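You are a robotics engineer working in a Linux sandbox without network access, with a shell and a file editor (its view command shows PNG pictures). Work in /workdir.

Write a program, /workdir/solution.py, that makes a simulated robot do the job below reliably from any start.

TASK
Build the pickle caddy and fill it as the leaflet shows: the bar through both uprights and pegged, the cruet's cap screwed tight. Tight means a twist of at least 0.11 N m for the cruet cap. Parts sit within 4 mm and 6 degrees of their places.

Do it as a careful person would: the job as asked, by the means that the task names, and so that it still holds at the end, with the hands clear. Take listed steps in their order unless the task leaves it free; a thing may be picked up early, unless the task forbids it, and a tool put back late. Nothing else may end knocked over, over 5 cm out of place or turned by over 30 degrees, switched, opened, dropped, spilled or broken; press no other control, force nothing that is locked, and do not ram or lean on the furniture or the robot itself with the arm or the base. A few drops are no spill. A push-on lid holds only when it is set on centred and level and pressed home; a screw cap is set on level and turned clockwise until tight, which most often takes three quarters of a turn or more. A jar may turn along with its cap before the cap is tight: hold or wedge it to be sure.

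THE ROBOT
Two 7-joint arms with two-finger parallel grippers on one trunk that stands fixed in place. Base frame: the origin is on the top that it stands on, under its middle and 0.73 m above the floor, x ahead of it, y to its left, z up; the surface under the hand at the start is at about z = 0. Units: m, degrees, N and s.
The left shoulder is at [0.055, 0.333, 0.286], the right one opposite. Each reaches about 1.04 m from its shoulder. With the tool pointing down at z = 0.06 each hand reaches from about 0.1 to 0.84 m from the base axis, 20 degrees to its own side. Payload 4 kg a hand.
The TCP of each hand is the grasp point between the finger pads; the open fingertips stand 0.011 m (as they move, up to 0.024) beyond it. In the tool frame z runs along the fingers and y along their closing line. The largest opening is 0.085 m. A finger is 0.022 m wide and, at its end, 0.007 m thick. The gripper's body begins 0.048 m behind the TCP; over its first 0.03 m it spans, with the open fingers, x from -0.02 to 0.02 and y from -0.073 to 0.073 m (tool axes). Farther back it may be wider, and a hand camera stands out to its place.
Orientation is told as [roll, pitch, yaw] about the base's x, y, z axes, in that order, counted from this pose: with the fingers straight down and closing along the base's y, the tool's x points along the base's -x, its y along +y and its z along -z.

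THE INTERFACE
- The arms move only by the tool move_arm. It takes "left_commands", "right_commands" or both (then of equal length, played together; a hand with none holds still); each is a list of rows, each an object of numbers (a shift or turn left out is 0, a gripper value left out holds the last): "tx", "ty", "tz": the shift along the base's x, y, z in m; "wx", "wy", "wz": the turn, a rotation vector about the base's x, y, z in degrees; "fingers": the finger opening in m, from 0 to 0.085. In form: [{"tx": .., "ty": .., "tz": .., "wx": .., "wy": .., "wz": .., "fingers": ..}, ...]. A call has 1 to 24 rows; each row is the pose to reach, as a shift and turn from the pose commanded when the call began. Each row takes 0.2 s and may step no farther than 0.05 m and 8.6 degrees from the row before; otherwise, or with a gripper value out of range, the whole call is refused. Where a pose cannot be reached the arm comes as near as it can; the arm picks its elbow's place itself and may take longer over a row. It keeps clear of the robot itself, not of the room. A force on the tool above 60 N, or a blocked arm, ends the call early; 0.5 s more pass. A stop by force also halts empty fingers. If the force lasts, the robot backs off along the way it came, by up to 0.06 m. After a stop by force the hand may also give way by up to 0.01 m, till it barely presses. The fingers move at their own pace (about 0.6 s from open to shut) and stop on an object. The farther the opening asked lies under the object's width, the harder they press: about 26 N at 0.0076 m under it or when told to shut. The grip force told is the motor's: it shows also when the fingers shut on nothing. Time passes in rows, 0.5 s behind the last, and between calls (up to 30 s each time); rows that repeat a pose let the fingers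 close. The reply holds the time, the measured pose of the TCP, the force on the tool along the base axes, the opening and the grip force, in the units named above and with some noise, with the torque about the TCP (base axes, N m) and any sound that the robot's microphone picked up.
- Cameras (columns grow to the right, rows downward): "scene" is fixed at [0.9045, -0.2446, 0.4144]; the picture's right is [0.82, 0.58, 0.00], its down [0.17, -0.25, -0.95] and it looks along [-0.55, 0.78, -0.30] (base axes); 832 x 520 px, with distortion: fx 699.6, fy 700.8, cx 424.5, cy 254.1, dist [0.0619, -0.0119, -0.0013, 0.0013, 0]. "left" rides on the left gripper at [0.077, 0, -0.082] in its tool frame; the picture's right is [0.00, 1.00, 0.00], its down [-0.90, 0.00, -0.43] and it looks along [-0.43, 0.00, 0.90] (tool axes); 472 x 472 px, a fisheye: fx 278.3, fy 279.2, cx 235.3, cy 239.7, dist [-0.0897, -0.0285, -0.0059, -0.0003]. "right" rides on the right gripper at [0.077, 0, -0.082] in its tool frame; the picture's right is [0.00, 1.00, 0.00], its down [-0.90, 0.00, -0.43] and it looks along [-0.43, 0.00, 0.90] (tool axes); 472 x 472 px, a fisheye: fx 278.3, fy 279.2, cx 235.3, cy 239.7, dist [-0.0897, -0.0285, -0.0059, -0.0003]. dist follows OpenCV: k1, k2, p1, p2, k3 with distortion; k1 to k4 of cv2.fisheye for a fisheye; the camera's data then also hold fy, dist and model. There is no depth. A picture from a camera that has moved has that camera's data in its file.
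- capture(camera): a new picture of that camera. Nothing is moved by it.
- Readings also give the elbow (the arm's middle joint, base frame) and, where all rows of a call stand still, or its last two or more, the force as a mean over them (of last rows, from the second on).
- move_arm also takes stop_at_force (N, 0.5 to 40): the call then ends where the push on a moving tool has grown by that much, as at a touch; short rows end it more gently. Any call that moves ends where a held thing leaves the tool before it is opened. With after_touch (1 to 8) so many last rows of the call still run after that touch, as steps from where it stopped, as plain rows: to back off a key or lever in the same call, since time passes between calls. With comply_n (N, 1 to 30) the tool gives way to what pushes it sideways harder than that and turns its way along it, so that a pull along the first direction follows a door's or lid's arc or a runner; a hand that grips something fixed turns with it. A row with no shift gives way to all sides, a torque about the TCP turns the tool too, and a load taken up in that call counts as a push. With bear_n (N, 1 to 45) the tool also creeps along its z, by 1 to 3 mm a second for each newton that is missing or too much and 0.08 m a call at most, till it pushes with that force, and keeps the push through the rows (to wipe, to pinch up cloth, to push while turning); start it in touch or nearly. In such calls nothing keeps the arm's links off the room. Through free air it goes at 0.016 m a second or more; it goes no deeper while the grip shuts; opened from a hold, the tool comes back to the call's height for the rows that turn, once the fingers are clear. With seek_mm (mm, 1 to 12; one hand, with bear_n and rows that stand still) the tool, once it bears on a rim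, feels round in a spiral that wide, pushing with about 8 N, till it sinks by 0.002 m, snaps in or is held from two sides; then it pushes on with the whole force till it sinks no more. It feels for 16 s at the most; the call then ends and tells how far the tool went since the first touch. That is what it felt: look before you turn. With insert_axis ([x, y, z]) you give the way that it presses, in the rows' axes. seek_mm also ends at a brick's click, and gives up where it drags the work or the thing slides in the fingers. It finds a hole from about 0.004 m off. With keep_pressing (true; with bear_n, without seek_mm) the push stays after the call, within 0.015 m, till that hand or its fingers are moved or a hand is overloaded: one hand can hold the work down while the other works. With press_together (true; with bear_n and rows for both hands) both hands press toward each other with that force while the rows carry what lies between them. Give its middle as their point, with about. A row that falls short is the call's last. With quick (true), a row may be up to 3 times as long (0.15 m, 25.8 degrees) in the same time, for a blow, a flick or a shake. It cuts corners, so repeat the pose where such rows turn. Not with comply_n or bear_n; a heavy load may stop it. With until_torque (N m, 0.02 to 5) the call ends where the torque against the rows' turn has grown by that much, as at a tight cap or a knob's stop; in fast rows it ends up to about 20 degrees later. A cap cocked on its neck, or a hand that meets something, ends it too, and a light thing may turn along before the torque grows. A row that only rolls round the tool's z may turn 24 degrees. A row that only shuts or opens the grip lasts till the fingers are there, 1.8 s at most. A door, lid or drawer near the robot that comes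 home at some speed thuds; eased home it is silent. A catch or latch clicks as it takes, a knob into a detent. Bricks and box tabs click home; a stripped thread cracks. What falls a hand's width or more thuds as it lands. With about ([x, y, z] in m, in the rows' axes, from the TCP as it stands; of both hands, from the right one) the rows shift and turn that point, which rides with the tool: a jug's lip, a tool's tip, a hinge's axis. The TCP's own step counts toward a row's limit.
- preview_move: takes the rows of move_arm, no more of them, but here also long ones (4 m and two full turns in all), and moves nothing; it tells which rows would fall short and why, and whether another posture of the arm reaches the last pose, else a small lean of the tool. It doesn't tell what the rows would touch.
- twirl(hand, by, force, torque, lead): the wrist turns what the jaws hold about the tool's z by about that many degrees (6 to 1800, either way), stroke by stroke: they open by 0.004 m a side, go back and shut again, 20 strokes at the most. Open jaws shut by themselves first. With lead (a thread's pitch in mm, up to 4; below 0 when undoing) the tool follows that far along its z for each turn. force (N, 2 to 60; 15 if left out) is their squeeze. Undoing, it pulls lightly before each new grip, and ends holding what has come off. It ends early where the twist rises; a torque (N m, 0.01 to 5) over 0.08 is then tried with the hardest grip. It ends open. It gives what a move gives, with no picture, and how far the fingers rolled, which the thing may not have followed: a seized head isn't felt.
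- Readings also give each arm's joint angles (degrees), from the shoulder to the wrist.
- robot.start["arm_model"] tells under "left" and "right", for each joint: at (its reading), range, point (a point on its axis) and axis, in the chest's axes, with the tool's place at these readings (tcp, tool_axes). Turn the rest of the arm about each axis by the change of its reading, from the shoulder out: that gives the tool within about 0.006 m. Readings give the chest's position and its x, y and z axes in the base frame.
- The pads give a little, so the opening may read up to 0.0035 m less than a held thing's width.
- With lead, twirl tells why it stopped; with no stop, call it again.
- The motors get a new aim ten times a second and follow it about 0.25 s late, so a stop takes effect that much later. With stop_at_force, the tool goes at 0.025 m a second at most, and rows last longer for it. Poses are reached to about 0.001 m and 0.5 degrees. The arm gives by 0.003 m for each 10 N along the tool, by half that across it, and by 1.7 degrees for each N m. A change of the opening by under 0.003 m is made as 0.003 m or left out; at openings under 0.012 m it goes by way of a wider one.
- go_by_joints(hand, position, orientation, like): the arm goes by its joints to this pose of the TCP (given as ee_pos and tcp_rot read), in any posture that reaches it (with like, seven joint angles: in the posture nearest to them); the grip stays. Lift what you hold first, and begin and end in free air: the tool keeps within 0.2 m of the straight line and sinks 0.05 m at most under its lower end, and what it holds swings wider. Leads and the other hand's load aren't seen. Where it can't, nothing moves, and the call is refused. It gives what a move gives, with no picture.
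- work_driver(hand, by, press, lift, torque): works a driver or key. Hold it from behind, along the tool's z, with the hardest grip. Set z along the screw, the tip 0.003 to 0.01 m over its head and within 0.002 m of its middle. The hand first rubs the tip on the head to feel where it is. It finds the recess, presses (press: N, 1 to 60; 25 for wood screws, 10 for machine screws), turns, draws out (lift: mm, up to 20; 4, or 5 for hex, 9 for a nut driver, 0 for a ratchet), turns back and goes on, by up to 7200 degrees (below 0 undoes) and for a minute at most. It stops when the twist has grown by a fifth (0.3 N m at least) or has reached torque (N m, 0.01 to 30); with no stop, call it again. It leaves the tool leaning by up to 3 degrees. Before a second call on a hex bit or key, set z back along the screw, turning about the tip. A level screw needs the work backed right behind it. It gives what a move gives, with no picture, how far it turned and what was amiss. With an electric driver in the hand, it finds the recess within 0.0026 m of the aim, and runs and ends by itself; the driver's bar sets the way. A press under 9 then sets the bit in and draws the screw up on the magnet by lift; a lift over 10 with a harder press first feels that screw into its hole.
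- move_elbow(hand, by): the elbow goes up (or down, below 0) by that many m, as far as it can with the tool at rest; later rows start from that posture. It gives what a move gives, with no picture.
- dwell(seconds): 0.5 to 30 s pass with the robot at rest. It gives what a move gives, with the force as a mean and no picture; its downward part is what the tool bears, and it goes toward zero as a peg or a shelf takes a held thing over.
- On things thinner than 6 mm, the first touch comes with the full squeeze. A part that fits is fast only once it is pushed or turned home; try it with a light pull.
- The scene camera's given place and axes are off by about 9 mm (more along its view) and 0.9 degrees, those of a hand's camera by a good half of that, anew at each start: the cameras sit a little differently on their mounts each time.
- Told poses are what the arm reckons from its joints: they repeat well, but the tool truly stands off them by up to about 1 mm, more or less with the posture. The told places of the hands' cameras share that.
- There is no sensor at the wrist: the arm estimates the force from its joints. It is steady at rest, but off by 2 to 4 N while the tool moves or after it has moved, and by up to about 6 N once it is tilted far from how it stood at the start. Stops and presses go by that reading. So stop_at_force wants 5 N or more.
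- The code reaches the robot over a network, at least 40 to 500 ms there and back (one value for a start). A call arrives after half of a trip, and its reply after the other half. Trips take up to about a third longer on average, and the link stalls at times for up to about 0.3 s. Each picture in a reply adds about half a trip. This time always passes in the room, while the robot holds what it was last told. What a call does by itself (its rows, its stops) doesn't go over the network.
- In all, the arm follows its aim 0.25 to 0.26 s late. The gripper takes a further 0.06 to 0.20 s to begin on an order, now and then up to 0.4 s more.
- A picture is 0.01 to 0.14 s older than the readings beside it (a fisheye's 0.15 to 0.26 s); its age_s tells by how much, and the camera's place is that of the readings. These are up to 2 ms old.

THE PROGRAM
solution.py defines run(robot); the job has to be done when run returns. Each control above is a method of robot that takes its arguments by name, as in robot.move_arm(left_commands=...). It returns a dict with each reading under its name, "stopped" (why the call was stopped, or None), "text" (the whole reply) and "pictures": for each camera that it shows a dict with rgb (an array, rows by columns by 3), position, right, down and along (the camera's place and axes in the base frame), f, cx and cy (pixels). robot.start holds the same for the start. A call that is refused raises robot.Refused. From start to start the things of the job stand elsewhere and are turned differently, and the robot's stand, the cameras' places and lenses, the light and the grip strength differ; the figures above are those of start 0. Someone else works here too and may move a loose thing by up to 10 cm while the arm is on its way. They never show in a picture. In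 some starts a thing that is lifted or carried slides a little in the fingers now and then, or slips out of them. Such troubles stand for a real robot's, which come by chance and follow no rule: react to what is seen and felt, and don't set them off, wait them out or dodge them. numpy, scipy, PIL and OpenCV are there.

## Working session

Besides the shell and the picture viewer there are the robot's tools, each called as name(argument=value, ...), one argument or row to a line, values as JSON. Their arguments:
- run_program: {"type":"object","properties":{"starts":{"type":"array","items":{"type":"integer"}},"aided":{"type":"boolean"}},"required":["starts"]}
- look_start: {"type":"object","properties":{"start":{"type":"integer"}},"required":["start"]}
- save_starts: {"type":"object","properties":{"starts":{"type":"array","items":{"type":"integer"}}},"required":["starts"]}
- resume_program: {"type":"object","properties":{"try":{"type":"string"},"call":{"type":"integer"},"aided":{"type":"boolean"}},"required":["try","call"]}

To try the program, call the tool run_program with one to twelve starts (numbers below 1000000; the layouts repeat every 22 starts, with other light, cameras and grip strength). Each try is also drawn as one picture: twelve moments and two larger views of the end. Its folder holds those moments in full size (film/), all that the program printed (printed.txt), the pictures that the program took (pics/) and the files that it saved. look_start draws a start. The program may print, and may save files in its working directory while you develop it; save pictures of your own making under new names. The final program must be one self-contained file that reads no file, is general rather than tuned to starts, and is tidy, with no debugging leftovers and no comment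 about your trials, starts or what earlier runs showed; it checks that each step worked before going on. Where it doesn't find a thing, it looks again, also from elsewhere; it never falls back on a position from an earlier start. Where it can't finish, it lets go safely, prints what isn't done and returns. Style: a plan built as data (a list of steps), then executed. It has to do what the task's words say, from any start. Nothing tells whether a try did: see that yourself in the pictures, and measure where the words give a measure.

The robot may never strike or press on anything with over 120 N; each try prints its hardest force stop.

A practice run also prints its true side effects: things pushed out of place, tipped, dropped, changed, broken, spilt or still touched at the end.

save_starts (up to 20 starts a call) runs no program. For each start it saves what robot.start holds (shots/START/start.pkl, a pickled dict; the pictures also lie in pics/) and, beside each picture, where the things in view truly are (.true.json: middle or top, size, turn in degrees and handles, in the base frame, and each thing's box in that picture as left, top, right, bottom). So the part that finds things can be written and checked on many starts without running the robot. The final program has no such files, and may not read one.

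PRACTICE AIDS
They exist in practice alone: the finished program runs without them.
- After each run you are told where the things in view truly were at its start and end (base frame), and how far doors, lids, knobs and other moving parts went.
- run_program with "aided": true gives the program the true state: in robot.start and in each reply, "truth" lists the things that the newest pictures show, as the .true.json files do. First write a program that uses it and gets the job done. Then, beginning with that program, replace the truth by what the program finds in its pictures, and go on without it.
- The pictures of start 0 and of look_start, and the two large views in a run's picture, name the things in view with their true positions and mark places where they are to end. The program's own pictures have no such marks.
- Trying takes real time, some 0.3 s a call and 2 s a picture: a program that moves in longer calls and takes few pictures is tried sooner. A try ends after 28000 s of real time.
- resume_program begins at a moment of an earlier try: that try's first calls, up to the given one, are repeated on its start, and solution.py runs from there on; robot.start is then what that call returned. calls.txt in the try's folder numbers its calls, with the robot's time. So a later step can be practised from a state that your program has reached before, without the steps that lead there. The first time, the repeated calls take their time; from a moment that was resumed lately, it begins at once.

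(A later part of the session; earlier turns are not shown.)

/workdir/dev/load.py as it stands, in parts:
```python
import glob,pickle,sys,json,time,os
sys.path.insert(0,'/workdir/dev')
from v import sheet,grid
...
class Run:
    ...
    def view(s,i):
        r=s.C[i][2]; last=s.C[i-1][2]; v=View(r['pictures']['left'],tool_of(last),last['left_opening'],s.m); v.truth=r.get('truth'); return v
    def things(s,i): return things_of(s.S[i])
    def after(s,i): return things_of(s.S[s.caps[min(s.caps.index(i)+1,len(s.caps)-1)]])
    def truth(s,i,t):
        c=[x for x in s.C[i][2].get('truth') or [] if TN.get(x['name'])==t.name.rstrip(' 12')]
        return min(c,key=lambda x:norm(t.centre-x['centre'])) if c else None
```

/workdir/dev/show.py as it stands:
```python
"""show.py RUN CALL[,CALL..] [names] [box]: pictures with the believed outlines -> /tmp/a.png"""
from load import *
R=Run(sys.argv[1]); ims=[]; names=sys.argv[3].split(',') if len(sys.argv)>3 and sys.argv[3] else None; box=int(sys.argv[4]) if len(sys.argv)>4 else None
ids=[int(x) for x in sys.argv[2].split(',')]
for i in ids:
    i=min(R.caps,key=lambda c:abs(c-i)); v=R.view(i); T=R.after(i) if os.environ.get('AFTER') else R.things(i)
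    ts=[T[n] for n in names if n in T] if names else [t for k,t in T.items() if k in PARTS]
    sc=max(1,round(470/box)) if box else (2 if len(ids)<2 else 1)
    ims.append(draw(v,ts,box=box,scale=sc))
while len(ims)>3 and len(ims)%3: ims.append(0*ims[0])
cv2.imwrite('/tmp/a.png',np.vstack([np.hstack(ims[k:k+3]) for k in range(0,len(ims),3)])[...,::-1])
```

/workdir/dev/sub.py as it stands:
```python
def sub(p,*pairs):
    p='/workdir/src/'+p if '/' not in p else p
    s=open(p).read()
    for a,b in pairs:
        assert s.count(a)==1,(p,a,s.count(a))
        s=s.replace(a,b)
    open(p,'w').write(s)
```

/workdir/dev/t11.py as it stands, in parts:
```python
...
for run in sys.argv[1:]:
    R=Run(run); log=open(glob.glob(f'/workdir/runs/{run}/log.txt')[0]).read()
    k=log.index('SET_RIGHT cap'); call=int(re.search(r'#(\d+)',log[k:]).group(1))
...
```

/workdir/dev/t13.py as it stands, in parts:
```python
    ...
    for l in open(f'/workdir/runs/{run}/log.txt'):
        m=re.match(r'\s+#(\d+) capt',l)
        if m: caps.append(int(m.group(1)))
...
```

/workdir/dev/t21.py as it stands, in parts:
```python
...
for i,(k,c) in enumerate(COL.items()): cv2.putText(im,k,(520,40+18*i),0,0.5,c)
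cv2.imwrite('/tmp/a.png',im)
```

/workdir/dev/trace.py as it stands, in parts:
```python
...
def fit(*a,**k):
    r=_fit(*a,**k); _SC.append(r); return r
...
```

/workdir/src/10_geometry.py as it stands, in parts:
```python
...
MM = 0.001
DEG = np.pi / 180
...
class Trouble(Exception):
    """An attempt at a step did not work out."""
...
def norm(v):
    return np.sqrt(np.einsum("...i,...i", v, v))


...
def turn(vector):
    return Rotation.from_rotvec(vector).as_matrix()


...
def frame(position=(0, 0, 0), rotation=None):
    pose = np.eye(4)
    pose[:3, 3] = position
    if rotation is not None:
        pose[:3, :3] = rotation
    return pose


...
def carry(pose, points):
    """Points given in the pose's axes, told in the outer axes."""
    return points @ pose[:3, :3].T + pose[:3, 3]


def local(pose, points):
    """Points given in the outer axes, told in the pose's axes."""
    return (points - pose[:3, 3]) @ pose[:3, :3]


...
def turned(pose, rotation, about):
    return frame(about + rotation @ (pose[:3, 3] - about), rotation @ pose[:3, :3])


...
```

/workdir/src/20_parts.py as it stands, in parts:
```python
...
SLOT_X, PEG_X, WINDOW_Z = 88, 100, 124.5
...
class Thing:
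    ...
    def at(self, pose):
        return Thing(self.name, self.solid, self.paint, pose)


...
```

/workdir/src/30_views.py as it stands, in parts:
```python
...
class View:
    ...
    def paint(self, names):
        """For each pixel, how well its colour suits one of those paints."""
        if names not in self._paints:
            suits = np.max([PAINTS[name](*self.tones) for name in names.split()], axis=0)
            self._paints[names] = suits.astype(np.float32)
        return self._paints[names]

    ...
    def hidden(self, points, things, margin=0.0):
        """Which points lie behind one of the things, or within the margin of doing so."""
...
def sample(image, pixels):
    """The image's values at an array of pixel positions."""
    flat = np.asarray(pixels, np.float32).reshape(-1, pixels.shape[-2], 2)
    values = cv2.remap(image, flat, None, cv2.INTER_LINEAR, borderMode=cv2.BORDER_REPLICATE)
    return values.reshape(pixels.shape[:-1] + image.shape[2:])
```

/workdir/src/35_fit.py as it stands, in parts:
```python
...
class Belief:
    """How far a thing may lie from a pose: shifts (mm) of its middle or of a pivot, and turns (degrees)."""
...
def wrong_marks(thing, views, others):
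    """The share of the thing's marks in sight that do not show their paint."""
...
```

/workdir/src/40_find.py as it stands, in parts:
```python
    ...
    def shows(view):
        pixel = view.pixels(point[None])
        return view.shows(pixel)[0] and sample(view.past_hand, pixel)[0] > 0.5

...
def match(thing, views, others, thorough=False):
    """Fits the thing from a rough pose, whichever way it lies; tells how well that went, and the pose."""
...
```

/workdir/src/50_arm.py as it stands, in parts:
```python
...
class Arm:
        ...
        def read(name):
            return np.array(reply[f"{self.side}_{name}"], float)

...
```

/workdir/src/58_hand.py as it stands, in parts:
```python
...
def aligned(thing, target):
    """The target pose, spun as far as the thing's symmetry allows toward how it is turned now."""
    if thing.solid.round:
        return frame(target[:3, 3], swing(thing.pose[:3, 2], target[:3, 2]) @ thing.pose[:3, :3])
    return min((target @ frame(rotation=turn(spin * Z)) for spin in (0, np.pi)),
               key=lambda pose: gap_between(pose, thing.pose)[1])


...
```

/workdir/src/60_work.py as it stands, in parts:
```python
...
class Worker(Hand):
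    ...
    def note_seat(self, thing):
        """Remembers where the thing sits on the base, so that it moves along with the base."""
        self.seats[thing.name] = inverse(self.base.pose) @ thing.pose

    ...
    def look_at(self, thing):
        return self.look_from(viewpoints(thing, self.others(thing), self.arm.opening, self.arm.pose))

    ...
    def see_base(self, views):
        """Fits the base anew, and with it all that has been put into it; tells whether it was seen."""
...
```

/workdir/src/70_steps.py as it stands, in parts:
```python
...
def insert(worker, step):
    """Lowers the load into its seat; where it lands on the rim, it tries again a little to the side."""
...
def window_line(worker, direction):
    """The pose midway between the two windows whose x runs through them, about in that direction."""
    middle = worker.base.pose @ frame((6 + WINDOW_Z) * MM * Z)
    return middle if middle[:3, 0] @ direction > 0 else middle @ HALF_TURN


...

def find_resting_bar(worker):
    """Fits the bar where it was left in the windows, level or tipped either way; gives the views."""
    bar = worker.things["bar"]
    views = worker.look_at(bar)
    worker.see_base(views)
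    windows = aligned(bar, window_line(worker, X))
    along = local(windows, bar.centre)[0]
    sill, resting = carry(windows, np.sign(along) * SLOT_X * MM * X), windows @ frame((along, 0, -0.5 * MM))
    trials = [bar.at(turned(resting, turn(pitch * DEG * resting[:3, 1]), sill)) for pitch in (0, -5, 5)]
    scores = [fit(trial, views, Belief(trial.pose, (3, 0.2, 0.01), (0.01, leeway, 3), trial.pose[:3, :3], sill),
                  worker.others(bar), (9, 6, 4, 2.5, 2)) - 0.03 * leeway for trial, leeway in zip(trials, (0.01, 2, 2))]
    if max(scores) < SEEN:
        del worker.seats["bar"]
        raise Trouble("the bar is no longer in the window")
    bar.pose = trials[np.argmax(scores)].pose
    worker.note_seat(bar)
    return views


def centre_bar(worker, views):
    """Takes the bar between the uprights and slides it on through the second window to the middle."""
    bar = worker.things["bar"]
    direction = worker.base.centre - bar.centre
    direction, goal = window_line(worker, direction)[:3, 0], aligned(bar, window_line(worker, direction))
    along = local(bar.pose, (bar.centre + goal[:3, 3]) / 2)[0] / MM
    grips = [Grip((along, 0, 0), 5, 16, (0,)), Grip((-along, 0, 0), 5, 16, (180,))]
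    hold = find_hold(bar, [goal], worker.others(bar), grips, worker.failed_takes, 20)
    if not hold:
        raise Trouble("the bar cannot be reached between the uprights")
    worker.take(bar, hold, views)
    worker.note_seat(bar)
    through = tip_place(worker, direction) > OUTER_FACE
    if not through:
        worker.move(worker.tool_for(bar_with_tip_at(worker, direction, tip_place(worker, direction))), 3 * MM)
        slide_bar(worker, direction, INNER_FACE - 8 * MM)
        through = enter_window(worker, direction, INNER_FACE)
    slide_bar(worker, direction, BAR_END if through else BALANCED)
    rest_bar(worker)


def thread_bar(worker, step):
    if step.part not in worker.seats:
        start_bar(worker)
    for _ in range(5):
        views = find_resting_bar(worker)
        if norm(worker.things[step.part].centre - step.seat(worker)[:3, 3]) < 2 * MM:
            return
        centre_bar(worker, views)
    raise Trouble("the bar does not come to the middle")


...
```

```bash
cd /workdir/dev; export OMP_NUM_THREADS=1 OPENBLAS_NUM_THREADS=1; cat > /tmp/edit1.py <<'EOF'
import sys; sys.path.insert(0,'/workdir/dev')
from sub import sub
s=open('/workdir/src/70_steps.py').read()
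a=s.index('def find_resting_bar'); b=s.index('def centre_bar')
s=s[:a]+'''def see_resting_bar(worker, views):
    """Fits the bar in the windows, level or tipped either way; it may have slid along them."""
    worker.see_base(views)
    bar = worker.things["bar"]
    windows, others = aligned(bar, window_line(worker, X)), worker.others(bar)

    def trial(slid, pitch):
        along, leeway = local(windows, bar.centre)[0] + slid * MM, 2 if pitch else 0.01
        sill, resting = carry(windows, np.sign(along) * SLOT_X * MM * X), windows @ frame((along, 0, -0.5 * MM))
        seen = bar.at(turned(resting, turn(pitch * DEG * resting[:3, 1]), sill))
        belief = Belief(seen.pose, (3, 0.2, 0.01), (0.01, leeway, 3), seen.pose[:3, :3], sill)
        score = fit(seen, views, belief, others, (9, 6, 4, 2.5, 2))
        return score - 0.03 * leeway - 0.25 * wrong_marks(seen, views, others) - abs(slid) / 1000, seen.pose

    score, pose = best(trial(slid, pitch) for slid in range(-42, 43, 7) for pitch in (0, -5, 5))
    if score < 0.35:
        del worker.seats["bar"]
        raise Trouble("the bar is no longer in the window")
    bar.pose = pose
    worker.note_seat(bar)


'''+s[b:]
open('/workdir/src/70_steps.py','w').write(s)
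sub('70_steps.py',('''        views = find_resting_bar(worker)
''','''        views = worker.look_at(worker.things[step.part])
        see_resting_bar(worker, views)
'''))
EOF
cp ../src/70_steps.py /tmp/70_old.py; python3 /tmp/edit1.py
cat > t30.py <<'EOF'
from load import *
import re
class Fake(Worker):
    def __init__(s,things,seats): s.things=things; s.seats={k:np.array(v) for k,v in seats.items()}; s.load=None
_best=best; LAST=[]
def best(rs):
    rs=list(rs); LAST[:]=rs; return _best(rs)
for run in sys.argv[1:]:
    run=os.path.basename(run)
    L=open(f'/workdir/runs/{run}/log.txt').read().split('\n'); R=Run(run); last=None; first=False
    for k,l in enumerate(L):
        m=re.match(r'  #(\d+) capt',l)
        if m: last=int(m.group(1))
        if l.startswith('==== STEP peg'): first=True
        if l.startswith('FIND_RESTING_BAR') or (l.startswith('SEE_BAR') and first):
            first=False
            i=R.caps.index(last); ids=R.caps[i-1:i+1]; V=[R.view(c) for c in ids]
            out=[]
            for pert in (0,17):
                w=Fake(R.things(last),R.S[last]['seats']); bar=w.things['bar']
                tr=R.truth(ids[1],bar) or R.truth(ids[0],bar)
                bar.pose=bar.pose@frame(pert*MM*X); w.note_seat(bar)
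                t0=time.time()
                try: see_resting_bar(w,V)
                except Trouble as e: out.append('TROUBLE %.2f'%_best(LAST)[0]); continue
                sc,p=_best(LAST); sec=max([s for s,q in LAST if norm(q[:3,3]-p[:3,3])>4*MM],default=-1)
                out.append('err%s sc%.2f second%.2f %.0fs'%(np.round((bar.centre-tr['centre'])*1000,1) if tr else None,sc,sec,time.time()-t0))
            print(run,last,l[:8],' | '.join(out),flush=True)
EOF
(python3 t30.py 030_start62 030_start43 030_start41 030_start56 030_start47 030_start40 > /tmp/o1.txt 2>&1 &  python3 t30.py 030_start58 030_start59 030_start60 030_start61 030_start63 030_start64 > /tmp/o2.txt 2>&1; wait); cat /tmp/o1.txt /tmp/o2.txt
```

```text
Traceback (most recent call last):
  File "/workdir/dev/t30.py", line 26, in <module>
    sc,p=_best(LAST); sec=max([s for s,q in LAST if norm(q[:3,3]-p[:3,3])>4*MM],default=-1)
         ~~~~~^^^^^^
  File "<string>", line 608, in best
ValueError: max() iterable argument is empty
Traceback (most recent call last):
  File "/workdir/dev/t30.py", line 26, in <module>
    sc,p=_best(LAST); sec=max([s for s,q in LAST if norm(q[:3,3]-p[:3,3])>4*MM],default=-1)
         ~~~~~^^^^^^
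  File "<string>", line 608, in best
ValueError: max() iterable argument is empty
```

```bash
cd /workdir/dev; export OMP_NUM_THREADS=1 OPENBLAS_NUM_THREADS=1; sed -i 's/^for run in sys.argv\[1:\]:/import load; load.best=best\nfor run in sys.argv[1:]:/' t30.py
(python3 t30.py 030_start62 030_start43 030_start41 030_start56 030_start47 030_start40 > /tmp/o1.txt 2>&1 &  python3 t30.py 030_start58 030_start59 030_start60 030_start61 030_start63 030_start64 > /tmp/o2.txt 2>&1; wait); cat /tmp/o1.txt /tmp/o2.txt | cut -c5-
```

```text
start62 508 FIND_RES err[ 0.1 -0.7 -1.1] sc0.62 second0.38 6s | err[ 0.2 -0.7 -1. ] sc0.61 second0.31 6s
start62 537 FIND_RES err[0.  0.3 0. ] sc0.53 second0.50 6s | err[-1.9 29.1 -0. ] sc0.51 second0.51 6s
start62 543 SEE_BAR  err[-2.  30.6 -0. ] sc0.71 second0.70 6s | err[-2.  30.6 -0. ] sc0.71 second0.70 6s
start43 473 FIND_RES err[ 0.  -1.2  0. ] sc0.70 second0.46 7s | err[ 0.  -0.9  0. ] sc0.68 second0.42 7s
start43 502 FIND_RES err[-0.2 -1.1  0. ] sc0.77 second0.44 7s | err[-0.2 -1.   0. ] sc0.76 second0.50 7s
start43 508 SEE_BAR  err[-0.3 -0.3  0. ] sc0.79 second0.73 6s | err[-0.3 -0.4  0. ] sc0.78 second0.75 6s
start43 537 SEE_BAR  err[-0.  -1.4  0. ] sc0.70 second0.55 6s | err[-0.  -1.4  0. ] sc0.68 second0.57 6s
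start41 484 FIND_RES err[-0.  0.  0.] sc0.71 second0.39 6s | err[-0.  -0.3  0. ] sc0.69 second0.50 6s
start41 513 FIND_RES err[0.5 0.1 0. ] sc0.77 second0.51 6s | err[0.5 0.2 0. ] sc0.76 second0.52 6s
start41 519 SEE_BAR  err[ 0.6 -0.2  0. ] sc0.82 second0.67 5s | err[ 0.5 -0.2  0. ] sc0.80 second0.64 5s
start41 548 SEE_BAR  err[ 0.5 -0.6  0. ] sc0.71 second0.60 6s | err[ 0.5 -0.6  0. ] sc0.69 second0.59 6s
start56 511 FIND_RES err[ 0.6 -0.7  0. ] sc0.69 second0.41 5s | err[ 0.6 -0.7  0. ] sc0.68 second0.43 6s
start56 540 FIND_RES err[ 0.6 -0.1  0. ] sc0.75 second0.47 6s | err[0.7 0.2 0. ] sc0.74 second0.48 6s
start56 546 SEE_BAR  err[ 0.2 -0.6  0. ] sc0.73 second0.57 6s | err[ 0.2 -0.6  0. ] sc0.72 second0.61 6s
start56 575 SEE_BAR  err[ 0.4 -0.2  0. ] sc0.73 second0.63 7s | err[ 0.4 -0.2  0. ] sc0.71 second0.65 7s
start47 510 FIND_RES err[-0.  -0.7 -0. ] sc0.62 second0.37 6s | err[ 0.1 -0.7 -0. ] sc0.60 second0.33 7s
start47 539 FIND_RES err[ 0.1 -0.6  0. ] sc0.49 second0.35 6s | err[-1.6 -0.7  0. ] sc0.40 second0.34 6s
start47 545 SEE_BAR  err[-4.1 -0.8  0. ] sc0.66 second0.58 7s | err[-0.8 -0.6  0. ] sc0.64 second0.63 7s
start47 574 SEE_BAR  err[ 0.4 -0.7 -1.1] sc0.51 second0.49 6s | err[ 0.3 -0.8 -1.2] sc0.50 second0.48 6s
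start40 471 FIND_RES err[ 0.1 -0.8  1. ] sc0.63 second0.41 6s | err[ 0.1 -0.6  1. ] sc0.62 second0.35 7s
start40 500 FIND_RES err[-0.6 -0.5  0. ] sc0.67 second0.43 6s | err[-0.6 -0.7  0. ] sc0.66 second0.45 6s
start40 506 SEE_BAR  err[-0.5 -2.1  0. ] sc0.77 second0.68 6s | err[-0.5 -1.5  0. ] sc0.76 second0.61 6s
start40 535 SEE_BAR  err[-0.6 -0.5  0. ] sc0.65 second0.54 6s | err[-0.6 -0.5  0. ] sc0.64 second0.51 6s
start58 520 FIND_RES err[-0.5  0.4 -0.5] sc0.72 second0.39 5s | err[-0.5  0.4 -0.4] sc0.71 second0.34 6s
start58 549 FIND_RES err[-0.4  0.7  0. ] sc0.60 second0.39 6s | err[-0.9  0.7  0. ] sc0.58 second0.39 6s
start58 567 FIND_RES err[-0.7  0.5  0. ] sc0.65 second0.43 6s | err[-0.6  0.5  0. ] sc0.63 second0.43 7s
start58 585 FIND_RES err[-0.6  0.2  0. ] sc0.59 second0.36 6s | err[-0.7  0.2  0. ] sc0.58 second0.36 7s
start58 603 FIND_RES err[-0.6  0.8  0. ] sc0.54 second0.39 6s | err[-0.6  0.8  0. ] sc0.52 second0.38 6s
start58 609 SEE_BAR  err[-0.6  0.6  0. ] sc0.77 second0.69 7s | err[-0.7  0.7  0. ] sc0.75 second0.68 6s
start58 638 SEE_BAR  err[-0.1 -0.1  0. ] sc0.74 second0.67 6s | err[-0.1 -0.2  0. ] sc0.73 second0.67 6s
start59 486 FIND_RES err[ 0.4  0.6 -0. ] sc0.70 second0.49 6s | err[ 0.4  0.8 -0. ] sc0.68 second0.44 6s
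start59 515 FIND_RES err[0.2 1.  0. ] sc0.55 second0.46 6s | err[0.2 2.1 0. ] sc0.71 second0.47 6s
start59 521 SEE_BAR  err[0.1 1.  0. ] sc0.78 second0.65 6s | err[ 0.1 -0.5  0. ] sc0.72 second0.70 6s
start59 549 SEE_BAR  err[0.3 0.7 0. ] sc0.63 second0.56 7s | err[0.3 0.7 0. ] sc0.62 second0.53 6s
start60 520 FIND_RES err[ 1.8 -0.4 -0. ] sc0.68 second0.39 6s | err[ 1.6 -0.4 -0. ] sc0.66 second0.43 6s
start60 549 FIND_RES err[ 1.  -0.9  0. ] sc0.64 second0.43 6s | err[ 0.5 -0.9  0. ] sc0.58 second0.48 6s
start60 555 SEE_BAR  err[ 0.1 -0.9  0. ] sc0.73 second0.64 6s | err[ 0.1 -0.9  0. ] sc0.72 second0.65 7s
start60 583 SEE_BAR  err[ 1.9 -1.   0. ] sc0.65 second0.61 6s | err[ 2.8 -1.1 -0.8] sc0.60 second0.60 6s
start61 572 FIND_RES err[0.8 0.3 0. ] sc0.73 second0.45 6s | err[0.9 0.4 0. ] sc0.72 second0.41 6s
start61 601 FIND_RES err[-0.   0.3 -0.1] sc0.75 second0.46 6s | err[-0.1  0.1  0. ] sc0.82 second0.50 6s
start61 607 SEE_BAR  err[-0.5 -0.8  0. ] sc0.75 second0.46 6s | err[0.  0.8 0. ] sc0.74 second0.48 6s
start61 665 SEE_BAR  err[0.7 0.4 0. ] sc0.67 second0.58 7s | err[0.7 0.4 0. ] sc0.66 second0.59 6s
start63 507 FIND_RES err[ 1. -0. -0.] sc0.67 second0.43 6s | err[ 1.  -0.5 -0. ] sc0.65 second0.41 7s
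start63 536 FIND_RES err[ 0.9 -1.4  1.3] sc0.62 second0.44 6s | err[ 1.  -1.6  1.4] sc0.62 second0.44 6s
start63 542 SEE_BAR  err[ 0.6 -1.   0. ] sc0.73 second0.62 6s | err[ 0.6 -1.3  0. ] sc0.72 second0.65 6s
start63 570 SEE_BAR  err[ 0.8 -0.8  0. ] sc0.65 second0.55 6s | err[ 0.8 -0.8  0. ] sc0.63 second0.52 6s
start64 551 FIND_RES err[-0.4 -0.3  0. ] sc0.69 second0.41 7s | err[-0.4 -0.2  0. ] sc0.68 second0.41 6s
start64 580 FIND_RES err[-0.3  0.6  0. ] sc0.69 second0.38 6s | err[-0.3  0.6  0. ] sc0.68 second0.40 6s
start64 598 FIND_RES err[-0.4  0.3  0. ] sc0.65 second0.44 7s | err[-0.4  0.5  0. ] sc0.65 second0.46 7s
start64 604 SEE_BAR  err[-0.3  1.   0. ] sc0.77 second0.50 6s | err[-0.2  1.1  0.1] sc0.70 second0.58 6s
start64 632 SEE_BAR  err[-0.3  0.3  0. ] sc0.67 second0.57 7s | err[-0.3  0.4  0. ] sc0.65 second0.56 6s
```

```bash
cd /workdir; cat src/30_views.py; grep -n "see_resting_bar\|find_resting_bar" src/*.py dev/trace.py
```

```text
# ---------------------------------------------------------------- pictures

def ramp(value, zero, one):
    return np.clip((value - zero) / (one - zero), 0, 1)


def band(value, a, b, c, d):
    return ramp(value, a, b) * ramp(value, d, c)


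# How well a pixel suits each paint, by its hue (degrees), saturation and value.
PAINTS = {
    "red": lambda h, s, v: band(h, -22, -12, 9, 14) * ramp(s, 0.35, 0.55) * ramp(v, 0.12, 0.25),
    "brown": lambda h, s, v: band(h, 2, 9, 28, 36) * ramp(s, 0.2, 0.36) * band(v, 0.04, 0.1, 0.75, 0.95),
    "teak": lambda h, s, v: band(h, 8, 14, 30, 35) * ramp(s, 0.28, 0.42) * ramp(v, 0.15, 0.3),
    "wood": lambda h, s, v: band(h, 24, 31, 62, 72) * band(s, 0.1, 0.2, 0.74, 0.86) * ramp(v, 0.2, 0.35),
    "yellow": lambda h, s, v: band(h, 28, 36, 60, 70) * ramp(s, 0.58, 0.72) * ramp(v, 0.15, 0.3),
    "blue": lambda h, s, v: band(h, -165, -152, -122, -108) * ramp(s, 0.25, 0.42) * ramp(v, 0.05, 0.12),
    "cream": lambda h, s, v: band(h, 10, 28, 65, 90) * band(s, 0.03, 0.07, 0.26, 0.34) * ramp(v, 0.3, 0.5),
    "white": lambda h, s, v: ramp(s, 0.18, 0.11) * ramp(v, 0.85, 1.2),
    "grey": lambda h, s, v: ramp(s, 0.4, 0.25),
    "dark": lambda h, s, v: ramp(v, 0.45, 0.25),
    "black": lambda h, s, v: ramp(s, 0.45, 0.3) * ramp(v, 0.75, 0.55),
    "edge": lambda h, s, v: ramp(cv2.morphologyEx(v - s, cv2.MORPH_GRADIENT, np.ones((3, 3))), 0.03, 0.12),
}


class Mount:
    """How the hand camera truly sits, against where it is told to sit."""

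    def __init__(self):
        self.offset = np.eye(4)


class View:
    """One picture of the hand camera."""

    def __init__(self, picture, tool, opening, mount):
        axes = Rotation.from_matrix(np.array([picture["right"], picture["down"], picture["along"]]).T)
        self.told, self.mount, self.tool = frame(picture["position"], axes.as_matrix()), mount, tool
        self.focal = np.array([picture["f"], picture["fy"]])
        self.middle = np.array([picture["cx"], picture["cy"]])
        self.lens = np.r_[1, picture["dist"]]
        boxes = hand_boxes(opening)
        self.hand = [Thing("hand", Blocks(part, outlined=False), pose=tool)
                     for part in (boxes[0:4:2], boxes[1:4:2], boxes[4:14:2], boxes[5:14:2], boxes[14:15])]
        self.rgb = np.asarray(picture["rgb"], np.uint8)
        smooth = cv2.GaussianBlur(self.rgb.astype(np.float32), (0, 0), 0.7)
        smooth = smooth / self._table_colour(smooth)
        hue, sat, light = cv2.split(cv2.cvtColor(smooth, cv2.COLOR_RGB2HSV))
        self.tones = (hue + 180) % 360 - 180, sat, light
        red, green, blue = cv2.split(smooth)
        self.shades = cv2.merge([(red + green + blue) / 3, 0.8 * (red - green), 0.6 * (green - blue)])
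        self._paints = {}
        self.past_hand = np.ones(self.rgb.shape[:2], np.float32)
        for box in boxes[:15]:
            corners = np.array(list(itertools.product(*np.reshape(box, (3, 2))))) * MM
            cv2.fillConvexPoly(self.past_hand, self.hull(carry(tool, corners)), 0)
        self.past_hand = cv2.erode(self.past_hand, np.ones((15, 15)))

    @staticmethod
    def _table_colour(image):
        pixels = image[:image.shape[0] * 2 // 3:3, ::3].reshape(-1, 3)
        top = pixels.max(axis=1)
        grey = pixels[(top - pixels.min(axis=1) < 0.2 * top) & (top > 110) & (top < 250)]
        if len(grey) < 100:
            return np.full(3, 200, np.float32)
        cast = np.median(grey / grey.mean(axis=1, keepdims=True), axis=0)
        return (cast * max(160, np.percentile(grey.mean(axis=1), 65))).astype(np.float32)

    @property
    def pose(self):
        return self.told @ self.mount.offset

    @property
    def eye(self):
        return self.pose[:3, 3]

    def paint(self, names):
        """For each pixel, how well its colour suits one of those paints."""
        if names not in self._paints:
            suits = np.max([PAINTS[name](*self.tones) for name in names.split()], axis=0)
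            self._paints[names] = suits.astype(np.float32)
        return self._paints[names]

    def _bend(self, angle):
        return angle * np.polynomial.polynomial.polyval(angle * angle, self.lens)

    def lens_pixels(self, seen):
        off_axis = np.maximum(np.hypot(seen[..., 0], seen[..., 1]), 1e-9)
        angle = np.arctan2(off_axis, seen[..., 2])
        bent = self._bend(np.minimum(angle, 1.15)) + np.maximum(angle - 1.15, 0)
        return seen[..., :2] * (bent / off_axis)[..., None] * self.focal + self.middle

    def pixels(self, points):
        return self.lens_pixels(local(self.pose, points))

    def hull(self, points):
        return cv2.convexHull(np.rint(self.pixels(points)).astype(np.int32))

    def rays(self, pixels):
        flat = (np.asarray(pixels, float) - self.middle) / self.focal
        angles = np.linspace(0, 1.15, 200)
        angle = np.interp(norm(flat), self._bend(angles), angles)[..., None]
        return np.concatenate([unit(flat) * np.sin(angle), np.cos(angle)], axis=-1) @ self.pose[:3, :3].T

    def table_x(self):
        """For each pixel, the x at which its ray meets the table's level."""
        rays = self.rays(np.indices(self.rgb.shape[1::-1]).T)
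        return self.eye[0] - rays[..., 0] * self.eye[2] / np.minimum(rays[..., 2], -0.05)

    def shows(self, pixels):
        size = np.array(self.rgb.shape[1::-1])
        return np.all((pixels > 4) & (pixels < size - 5), axis=-1) & (norm((pixels - self.middle) / self.focal) < 0.88)

    def hidden(self, points, things, margin=0.0):
        """Which points lie behind one of the things, or within the margin of doing so."""
        result = np.zeros(len(points), bool)
        for thing in things:
            starts, eye = local(thing.pose, points), local(thing.pose, self.eye)
            sights = eye - starts
            result |= thing.solid.cuts(starts, unit(sights), MM + 2 * margin, norm(sights), 0.15 * MM - margin)
        return result


def sample(image, pixels):
    """The image's values at an array of pixel positions."""
    flat = np.asarray(pixels, np.float32).reshape(-1, pixels.shape[-2], 2)
    values = cv2.remap(image, flat, None, cv2.INTER_LINEAR, borderMode=cv2.BORDER_REPLICATE)
    return values.reshape(pixels.shape[:-1] + image.shape[2:])


src/70_steps.py:295:def see_resting_bar(worker, views):
src/70_steps.py:343:        see_resting_bar(worker, views)
dev/trace.py:70:_wrap('find_resting_bar',lambda w,R,r:R.vs(w.things['bar'])+' seat'+_r(w.seats['bar'][:3,3]))
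```

```bash
cd /workdir/dev; export OMP_NUM_THREADS=1 OPENBLAS_NUM_THREADS=1; cat > t31.py <<'EOF'
from load import *
import re
rows=[]
for run in sys.argv[1:]:
    run=os.path.basename(run)
    L=open(f'/workdir/runs/{run}/log.txt').read().split('\n'); R=Run(run); last=None; first=False
    for k,l in enumerate(L):
        m=re.match(r'  #(\d+) capt',l)
        if m: last=int(m.group(1))
        if l.startswith('==== STEP peg'): first=True
        if l.startswith('FIND_RESTING_BAR') or (l.startswith('SEE_BAR') and first):
            first=False
            i=R.caps.index(last); ids=R.caps[i-1:i+1]; V=[R.view(c) for c in ids]
            T=R.after(last); bar=T['bar']; others=[t for t in T.values() if t is not bar]
            tr=R.truth(ids[1],bar) or R.truth(ids[0],bar)
            true=local(bar.pose,np.array(tr['centre']))[0]*1000
            places, slides = np.arange(-175, 176) * MM, np.arange(-45, 46) * MM
            points = carry(bar.pose, np.outer(places, X) + 8 * MM * Z)
            along = np.abs(places - slides[:, None])
            wooden = (along < 123 * MM) & (np.abs(along - PEG_X * MM) > 4 * MM)
            score=0; strips=[]
            for view in V:
                pixels = view.pixels(points)
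                shown = view.shows(pixels) & ~view.hidden(points, view.hand + others, MM)
                p=sample(view.paint("teak"), pixels)
                score += wooden @ (shown * (p - 0.5))
                col=sample(view.rgb,pixels); strips+=[np.repeat(col[None],5,0),np.repeat(np.where(shown[:,None],p[:,None]*[255,255,255],[0,0,120])[None],5,0)]
            j=np.argmax(score); far=np.abs(slides-slides[j])>6*MM
            print(run,last,l[:8],'err %.1f margin %.1f'%(slides[j]*1000-true,score[j]-score[far].max()))
            im=np.vstack(strips+[np.zeros((2,351,3))+[255,0,0]]).astype(np.uint8)
            for x in(-123,123,-104,-96,96,104): im[-2:,int(np.clip(175+x+round(true),0,350))]=(0,255,0)
            rows.append(im)
cv2.imwrite('/tmp/a.png',cv2.resize(np.vstack(rows[:40]),None,fx=3,fy=1.3,interpolation=cv2.INTER_NEAREST)[...,::-1])
EOF
python3 t31.py 030_start62 030_start47 030_start59 030_start60 030_start43 030_start41 030_start56 030_start40 030_start58 030_start61 030_start63 030_start64 | cut -c5- | paste - -
```

```text
start62 508 FIND_RES err 0.7 margin 19.0	start62 537 FIND_RES err -0.8 margin 7.6
start62 543 SEE_BAR  err 2.9 margin 5.8	start47 510 FIND_RES err -4.9 margin 3.5
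start47 539 FIND_RES err -43.6 margin 2.7	start47 545 SEE_BAR  err -2.3 margin 3.9
start47 574 SEE_BAR  err -0.3 margin 6.2	start59 486 FIND_RES err 0.6 margin 16.3
start59 515 FIND_RES err 3.0 margin 14.1	start59 521 SEE_BAR  err 0.9 margin 6.4
start59 549 SEE_BAR  err 2.7 margin 3.2	start60 520 FIND_RES err -3.5 margin 8.2
start60 549 FIND_RES err -1.2 margin 5.9	start60 555 SEE_BAR  err -1.1 margin 6.6
start60 583 SEE_BAR  err -2.0 margin 10.5	start43 473 FIND_RES err -1.2 margin 17.2
start43 502 FIND_RES err -1.1 margin 14.4	start43 508 SEE_BAR  err -0.5 margin 10.2
start43 537 SEE_BAR  err -3.4 margin 2.5	start41 484 FIND_RES err 0.0 margin 23.6
start41 513 FIND_RES err 1.1 margin 16.4	start41 519 SEE_BAR  err -0.3 margin 6.7
start41 548 SEE_BAR  err -2.6 margin 5.0	start56 511 FIND_RES err -0.6 margin 22.4
start56 540 FIND_RES err 0.1 margin 16.4	start56 546 SEE_BAR  err -0.6 margin 8.5
start56 575 SEE_BAR  err -2.1 margin 5.3	start40 471 FIND_RES err -0.8 margin 12.9
start40 500 FIND_RES err -0.4 margin 12.1	start40 506 SEE_BAR  err -0.2 margin 9.1
start40 535 SEE_BAR  err -2.5 margin 1.4	start58 520 FIND_RES err -37.4 margin 2.1
start58 549 FIND_RES err -38.5 margin 0.0	start58 567 FIND_RES err -39.3 margin 0.7
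start58 585 FIND_RES err -39.5 margin 1.7	start58 603 FIND_RES err -39.5 margin 5.5
start58 609 SEE_BAR  err -1.5 margin 0.4	start58 638 SEE_BAR  err -0.8 margin 10.5
start61 572 FIND_RES err 0.5 margin 22.3	start61 601 FIND_RES err -0.1 margin 15.6
start61 607 SEE_BAR  err -0.1 margin 5.9	start61 665 SEE_BAR  err -2.4 margin 4.1
start63 507 FIND_RES err 0.0 margin 21.1	start63 536 FIND_RES err -0.3 margin 16.9
start63 542 SEE_BAR  err -1.0 margin 8.1	start63 570 SEE_BAR  err 0.2 margin 1.7
start64 551 FIND_RES err -0.3 margin 20.5	start64 580 FIND_RES err 0.6 margin 16.0
start64 598 FIND_RES err 0.3 margin 18.0	start64 604 SEE_BAR  err -0.2 margin 6.5
start64 632 SEE_BAR  err 1.4 margin 1.3	
```

View /tmp/a.png

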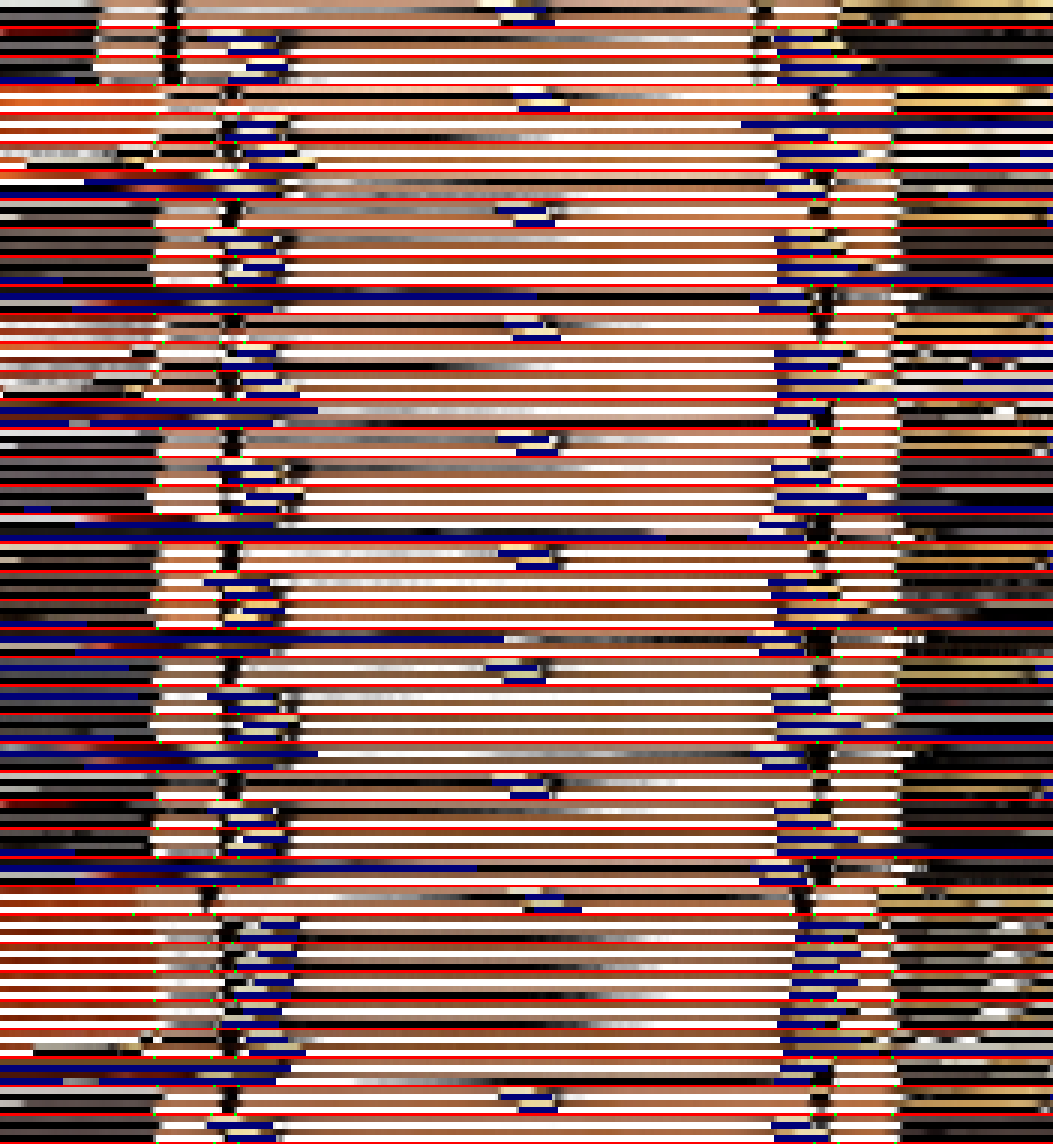

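```bash
cd /workdir; for r in 030_start58 030_start64; do awk '/==== STEP bar/{f=1} /==== DONE bar/{f=0} f' runs/$r/log.txt | grep "FIND_REST\|SLIDE_BAR\|ENTER_W\|^TAKE\|SEE_LOAD" | cut -c1-170; echo; done; cd dev; export OMP_NUM_THREADS=1 OPENBLAS_NUM_THREADS=1; AFTER=1 python3 show.py 030_start58 546,549,564,567 bar
```

```text
TAKE bar cost6.6 grip[35, 0, 0] tilt0 roll-37>33
TAKE bar (266.9 648.2 20.0) T0.0 err(-1.1 1.2 0.0) trueT0 yawerr0.1 sc(86 70) cpu0
SEE_LOAD True slide0.0 bar (325.7 487.6 43.8) T0.5 err(0.7 -0.4 -0.2) trueT0 yawerr0.5 inhand(34.9 0.8 19.9)(-0.1 0.2 -57.3) sc(80) cpu0
TAKE bar cost9.9 grip[24, 0, 0] tilt10 roll27>-153
TAKE bar (324.6 487.8 20.0) T0.0 err(-0.4 -0.2 -0.0) trueT0 yawerr0.1 sc(87 76) cpu0
SEE_LOAD True slide8.0 bar (641.1 717.8 134.6) T0.1 err(-0.9 1.8 -4.4) trueT3 yawerr0.1 inhand(24.7 0.5 23.8)(-10.1 -0.4 -56.4) sc(64 65 55 50 50 34) cpu0
ENTER_WINDOW True tip -77.1 sc(65 55 50 50 34 86) cpu1
SLIDE_BAR tip 36.3 bar (504.7 700.7 142.0) T0.4 err(-1.3 1.7 -2.0) trueT9 yawerr0.4 sc(81) cpu0
FIND_RESTING_BAR bar (510.4 700.5 141.4) T7.6 err(-7.6 -0.5 0.4) trueT8 yawerr0.4 seat(94.1 -0.6 129.4) sc(91 50 70 57) cpu1
TAKE bar cost0.1 grip[47.0, 0.0, 0.0] tilt8 roll32>41
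TAKE bar (510.2 700.3 141.4) T7.6 err(-7.8 -0.7 0.4) trueT8 yawerr0.4 sc(72 68) cpu0
SLIDE_BAR tip 74.7 bar (466.9 695.8 142.5) T0.1 err(-7.1 -0.2 -0.5) trueT0 yawerr0.4 sc(91) cpu0
SEE_LOAD True slide0.0 bar (466.1 694.7 142.5) T0.1 err(-7.9 -1.3 -0.5) trueT0 yawerr0.3 inhand(45.5 0.8 20.4)(0.2 -0.2 -57.3) sc(77) cpu0
ENTER_WINDOW True tip 98.3 sc(91 77 86) cpu0
SLIDE_BAR tip 125.4 bar (416.5 689.3 142.3) T0.1 err(-8.5 -0.7 -0.7) trueT0 yawerr0.3 sc(82) cpu0
FIND_RESTING_BAR bar (423.4 690.6 142.0) T0.0 err(-1.6 0.6 0.0) trueT0 yawerr0.2 seat(6.6 0.4 130.0) sc(89 72 62 71) cpu1
TAKE bar cost0.0 grip[3.0, 0.0, 0.0] tilt0 roll37>38
TAKE bar (423.1 690.4 142.0) T0.0 err(-1.9 0.4 0.0) trueT0 yawerr0.1 sc(76 71) cpu0
SLIDE_BAR tip 125.0 bar (417.1 689.6 142.0) T0.0 err(-1.9 1.6 0.0) trueT0 yawerr0.1 sc(90) cpu0
FIND_RESTING_BAR bar (422.3 689.5 142.0) T0.0 err(-0.7 0.5 0.0) trueT0 yawerr0.2 seat(5.5 -0.4 130.0) sc(89 79 77 79) cpu1
TAKE bar cost0.0 grip[3.0, 0.0, 0.0] tilt0 roll37>38
TAKE bar (422.4 689.4 142.0) T0.0 err(-0.6 0.4 0.0) trueT0 yawerr0.2 sc(79 80) cpu0
SLIDE_BAR tip 125.1 bar (417.1 688.9 142.0) T0.0 err(-0.9 0.9 0.0) trueT1 yawerr0.2 sc(88) cpu0
FIND_RESTING_BAR bar (421.4 689.2 142.0) T0.0 err(-0.6 0.2 0.0) trueT0 yawerr0.1 seat(4.4 -0.5 130.0) sc(89 73 75 74) cpu1
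TAKE bar cost0.0 grip[2.0, 0.0, 0.0] tilt0 roll37>38
TAKE bar (421.2 689.0 142.0) T0.0 err(-0.8 0.0 0.0) trueT0 yawerr0.1 sc(81 75) cpu0
SLIDE_BAR tip 125.1 bar (417.1 688.7 142.4) T0.1 err(-0.9 0.7 0.4) trueT0 yawerr0.1 sc(90) cpu0
FIND_RESTING_BAR bar (417.4 688.8 142.0) T0.0 err(-0.6 0.8 0.0) trueT0 yawerr0.2 seat(0.6 -0.6 130.0) sc(90 77 77 77) cpu1

TAKE bar cost2.5 grip[24, 0, 0] tilt0 roll-45>-78
TAKE bar (265.6 604.2 20.0) T0.0 err(-0.4 -0.8 0.0) trueT0 yawerr0.4 sc(85 81) cpu0
SEE_LOAD True slide0.0 bar (390.4 424.9 142.7) T0.1 err(-0.6 -1.1 -0.3) trueT0 yawerr0.0 inhand(24.1 0.0 19.6)(-0.1 0.1 -57.3) sc(82) cpu0
ENTER_WINDOW True tip -77.2 sc(87 82 90) cpu0
SLIDE_BAR tip 36.9 bar (389.9 562.9 142.3) T0.2 err(-0.1 -1.1 0.3) trueT0 yawerr-0.3 sc(82) cpu0
FIND_RESTING_BAR bar (389.6 563.7 142.0) T0.0 err(-0.4 -0.3 0.0) trueT0 yawerr-0.2 seat(-87.4 -0.3 130.0) sc(92 79 79 79) cpu1
TAKE bar cost0.1 grip[-44.0, 0.0, 0.0] tilt0 roll-51>-43
TAKE bar (389.8 563.8 142.0) T0.0 err(-0.2 -0.2 0.0) trueT0 yawerr-0.2 sc(78 78) cpu0
SLIDE_BAR tip 74.9 bar (388.8 601.3 143.0) T0.1 err(-0.2 -0.7 0.0) trueT0 yawerr-0.2 sc(78) cpu0
SEE_LOAD True slide0.0 bar (388.3 601.8 142.9) T0.1 err(-0.7 -0.2 -0.1) trueT0 yawerr-0.1 inhand(-43.1 -0.5 19.6)(-0.1 -0.0 -57.3) sc(53 54 51 46 30 27) cpu0
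ENTER_WINDOW True tip 98.2 sc(54 51 46 30 27 82) cpu1
SLIDE_BAR tip 126.1 bar (389.5 651.7 143.1) T0.1 err(-0.5 -0.3 1.1) trueT0 yawerr-0.1 sc(50 43 49 41 51 40) cpu2
FIND_RESTING_BAR bar (389.7 648.6 142.0) T0.0 err(-0.3 0.6 0.0) trueT0 yawerr0.1 seat(-2.7 -0.1 130.0) sc(89 71 70 71) cpu1
TAKE bar cost0.1 grip[-1.0, 0.0, 0.0] tilt0 roll-47>-46
TAKE bar (389.9 648.7 142.0) T0.0 err(-0.1 0.7 0.0) trueT0 yawerr0.2 sc(72 69) cpu0
SLIDE_BAR tip 124.7 bar (389.3 651.2 142.2) T0.1 err(-0.7 0.2 0.2) trueT0 yawerr0.2 sc(78) cpu0
FIND_RESTING_BAR bar (389.6 651.3 142.0) T0.0 err(-0.4 0.3 0.0) trueT0 yawerr0.0 seat(-0.1 -0.0 130.0) sc(88 76 76 76) cpu1
```

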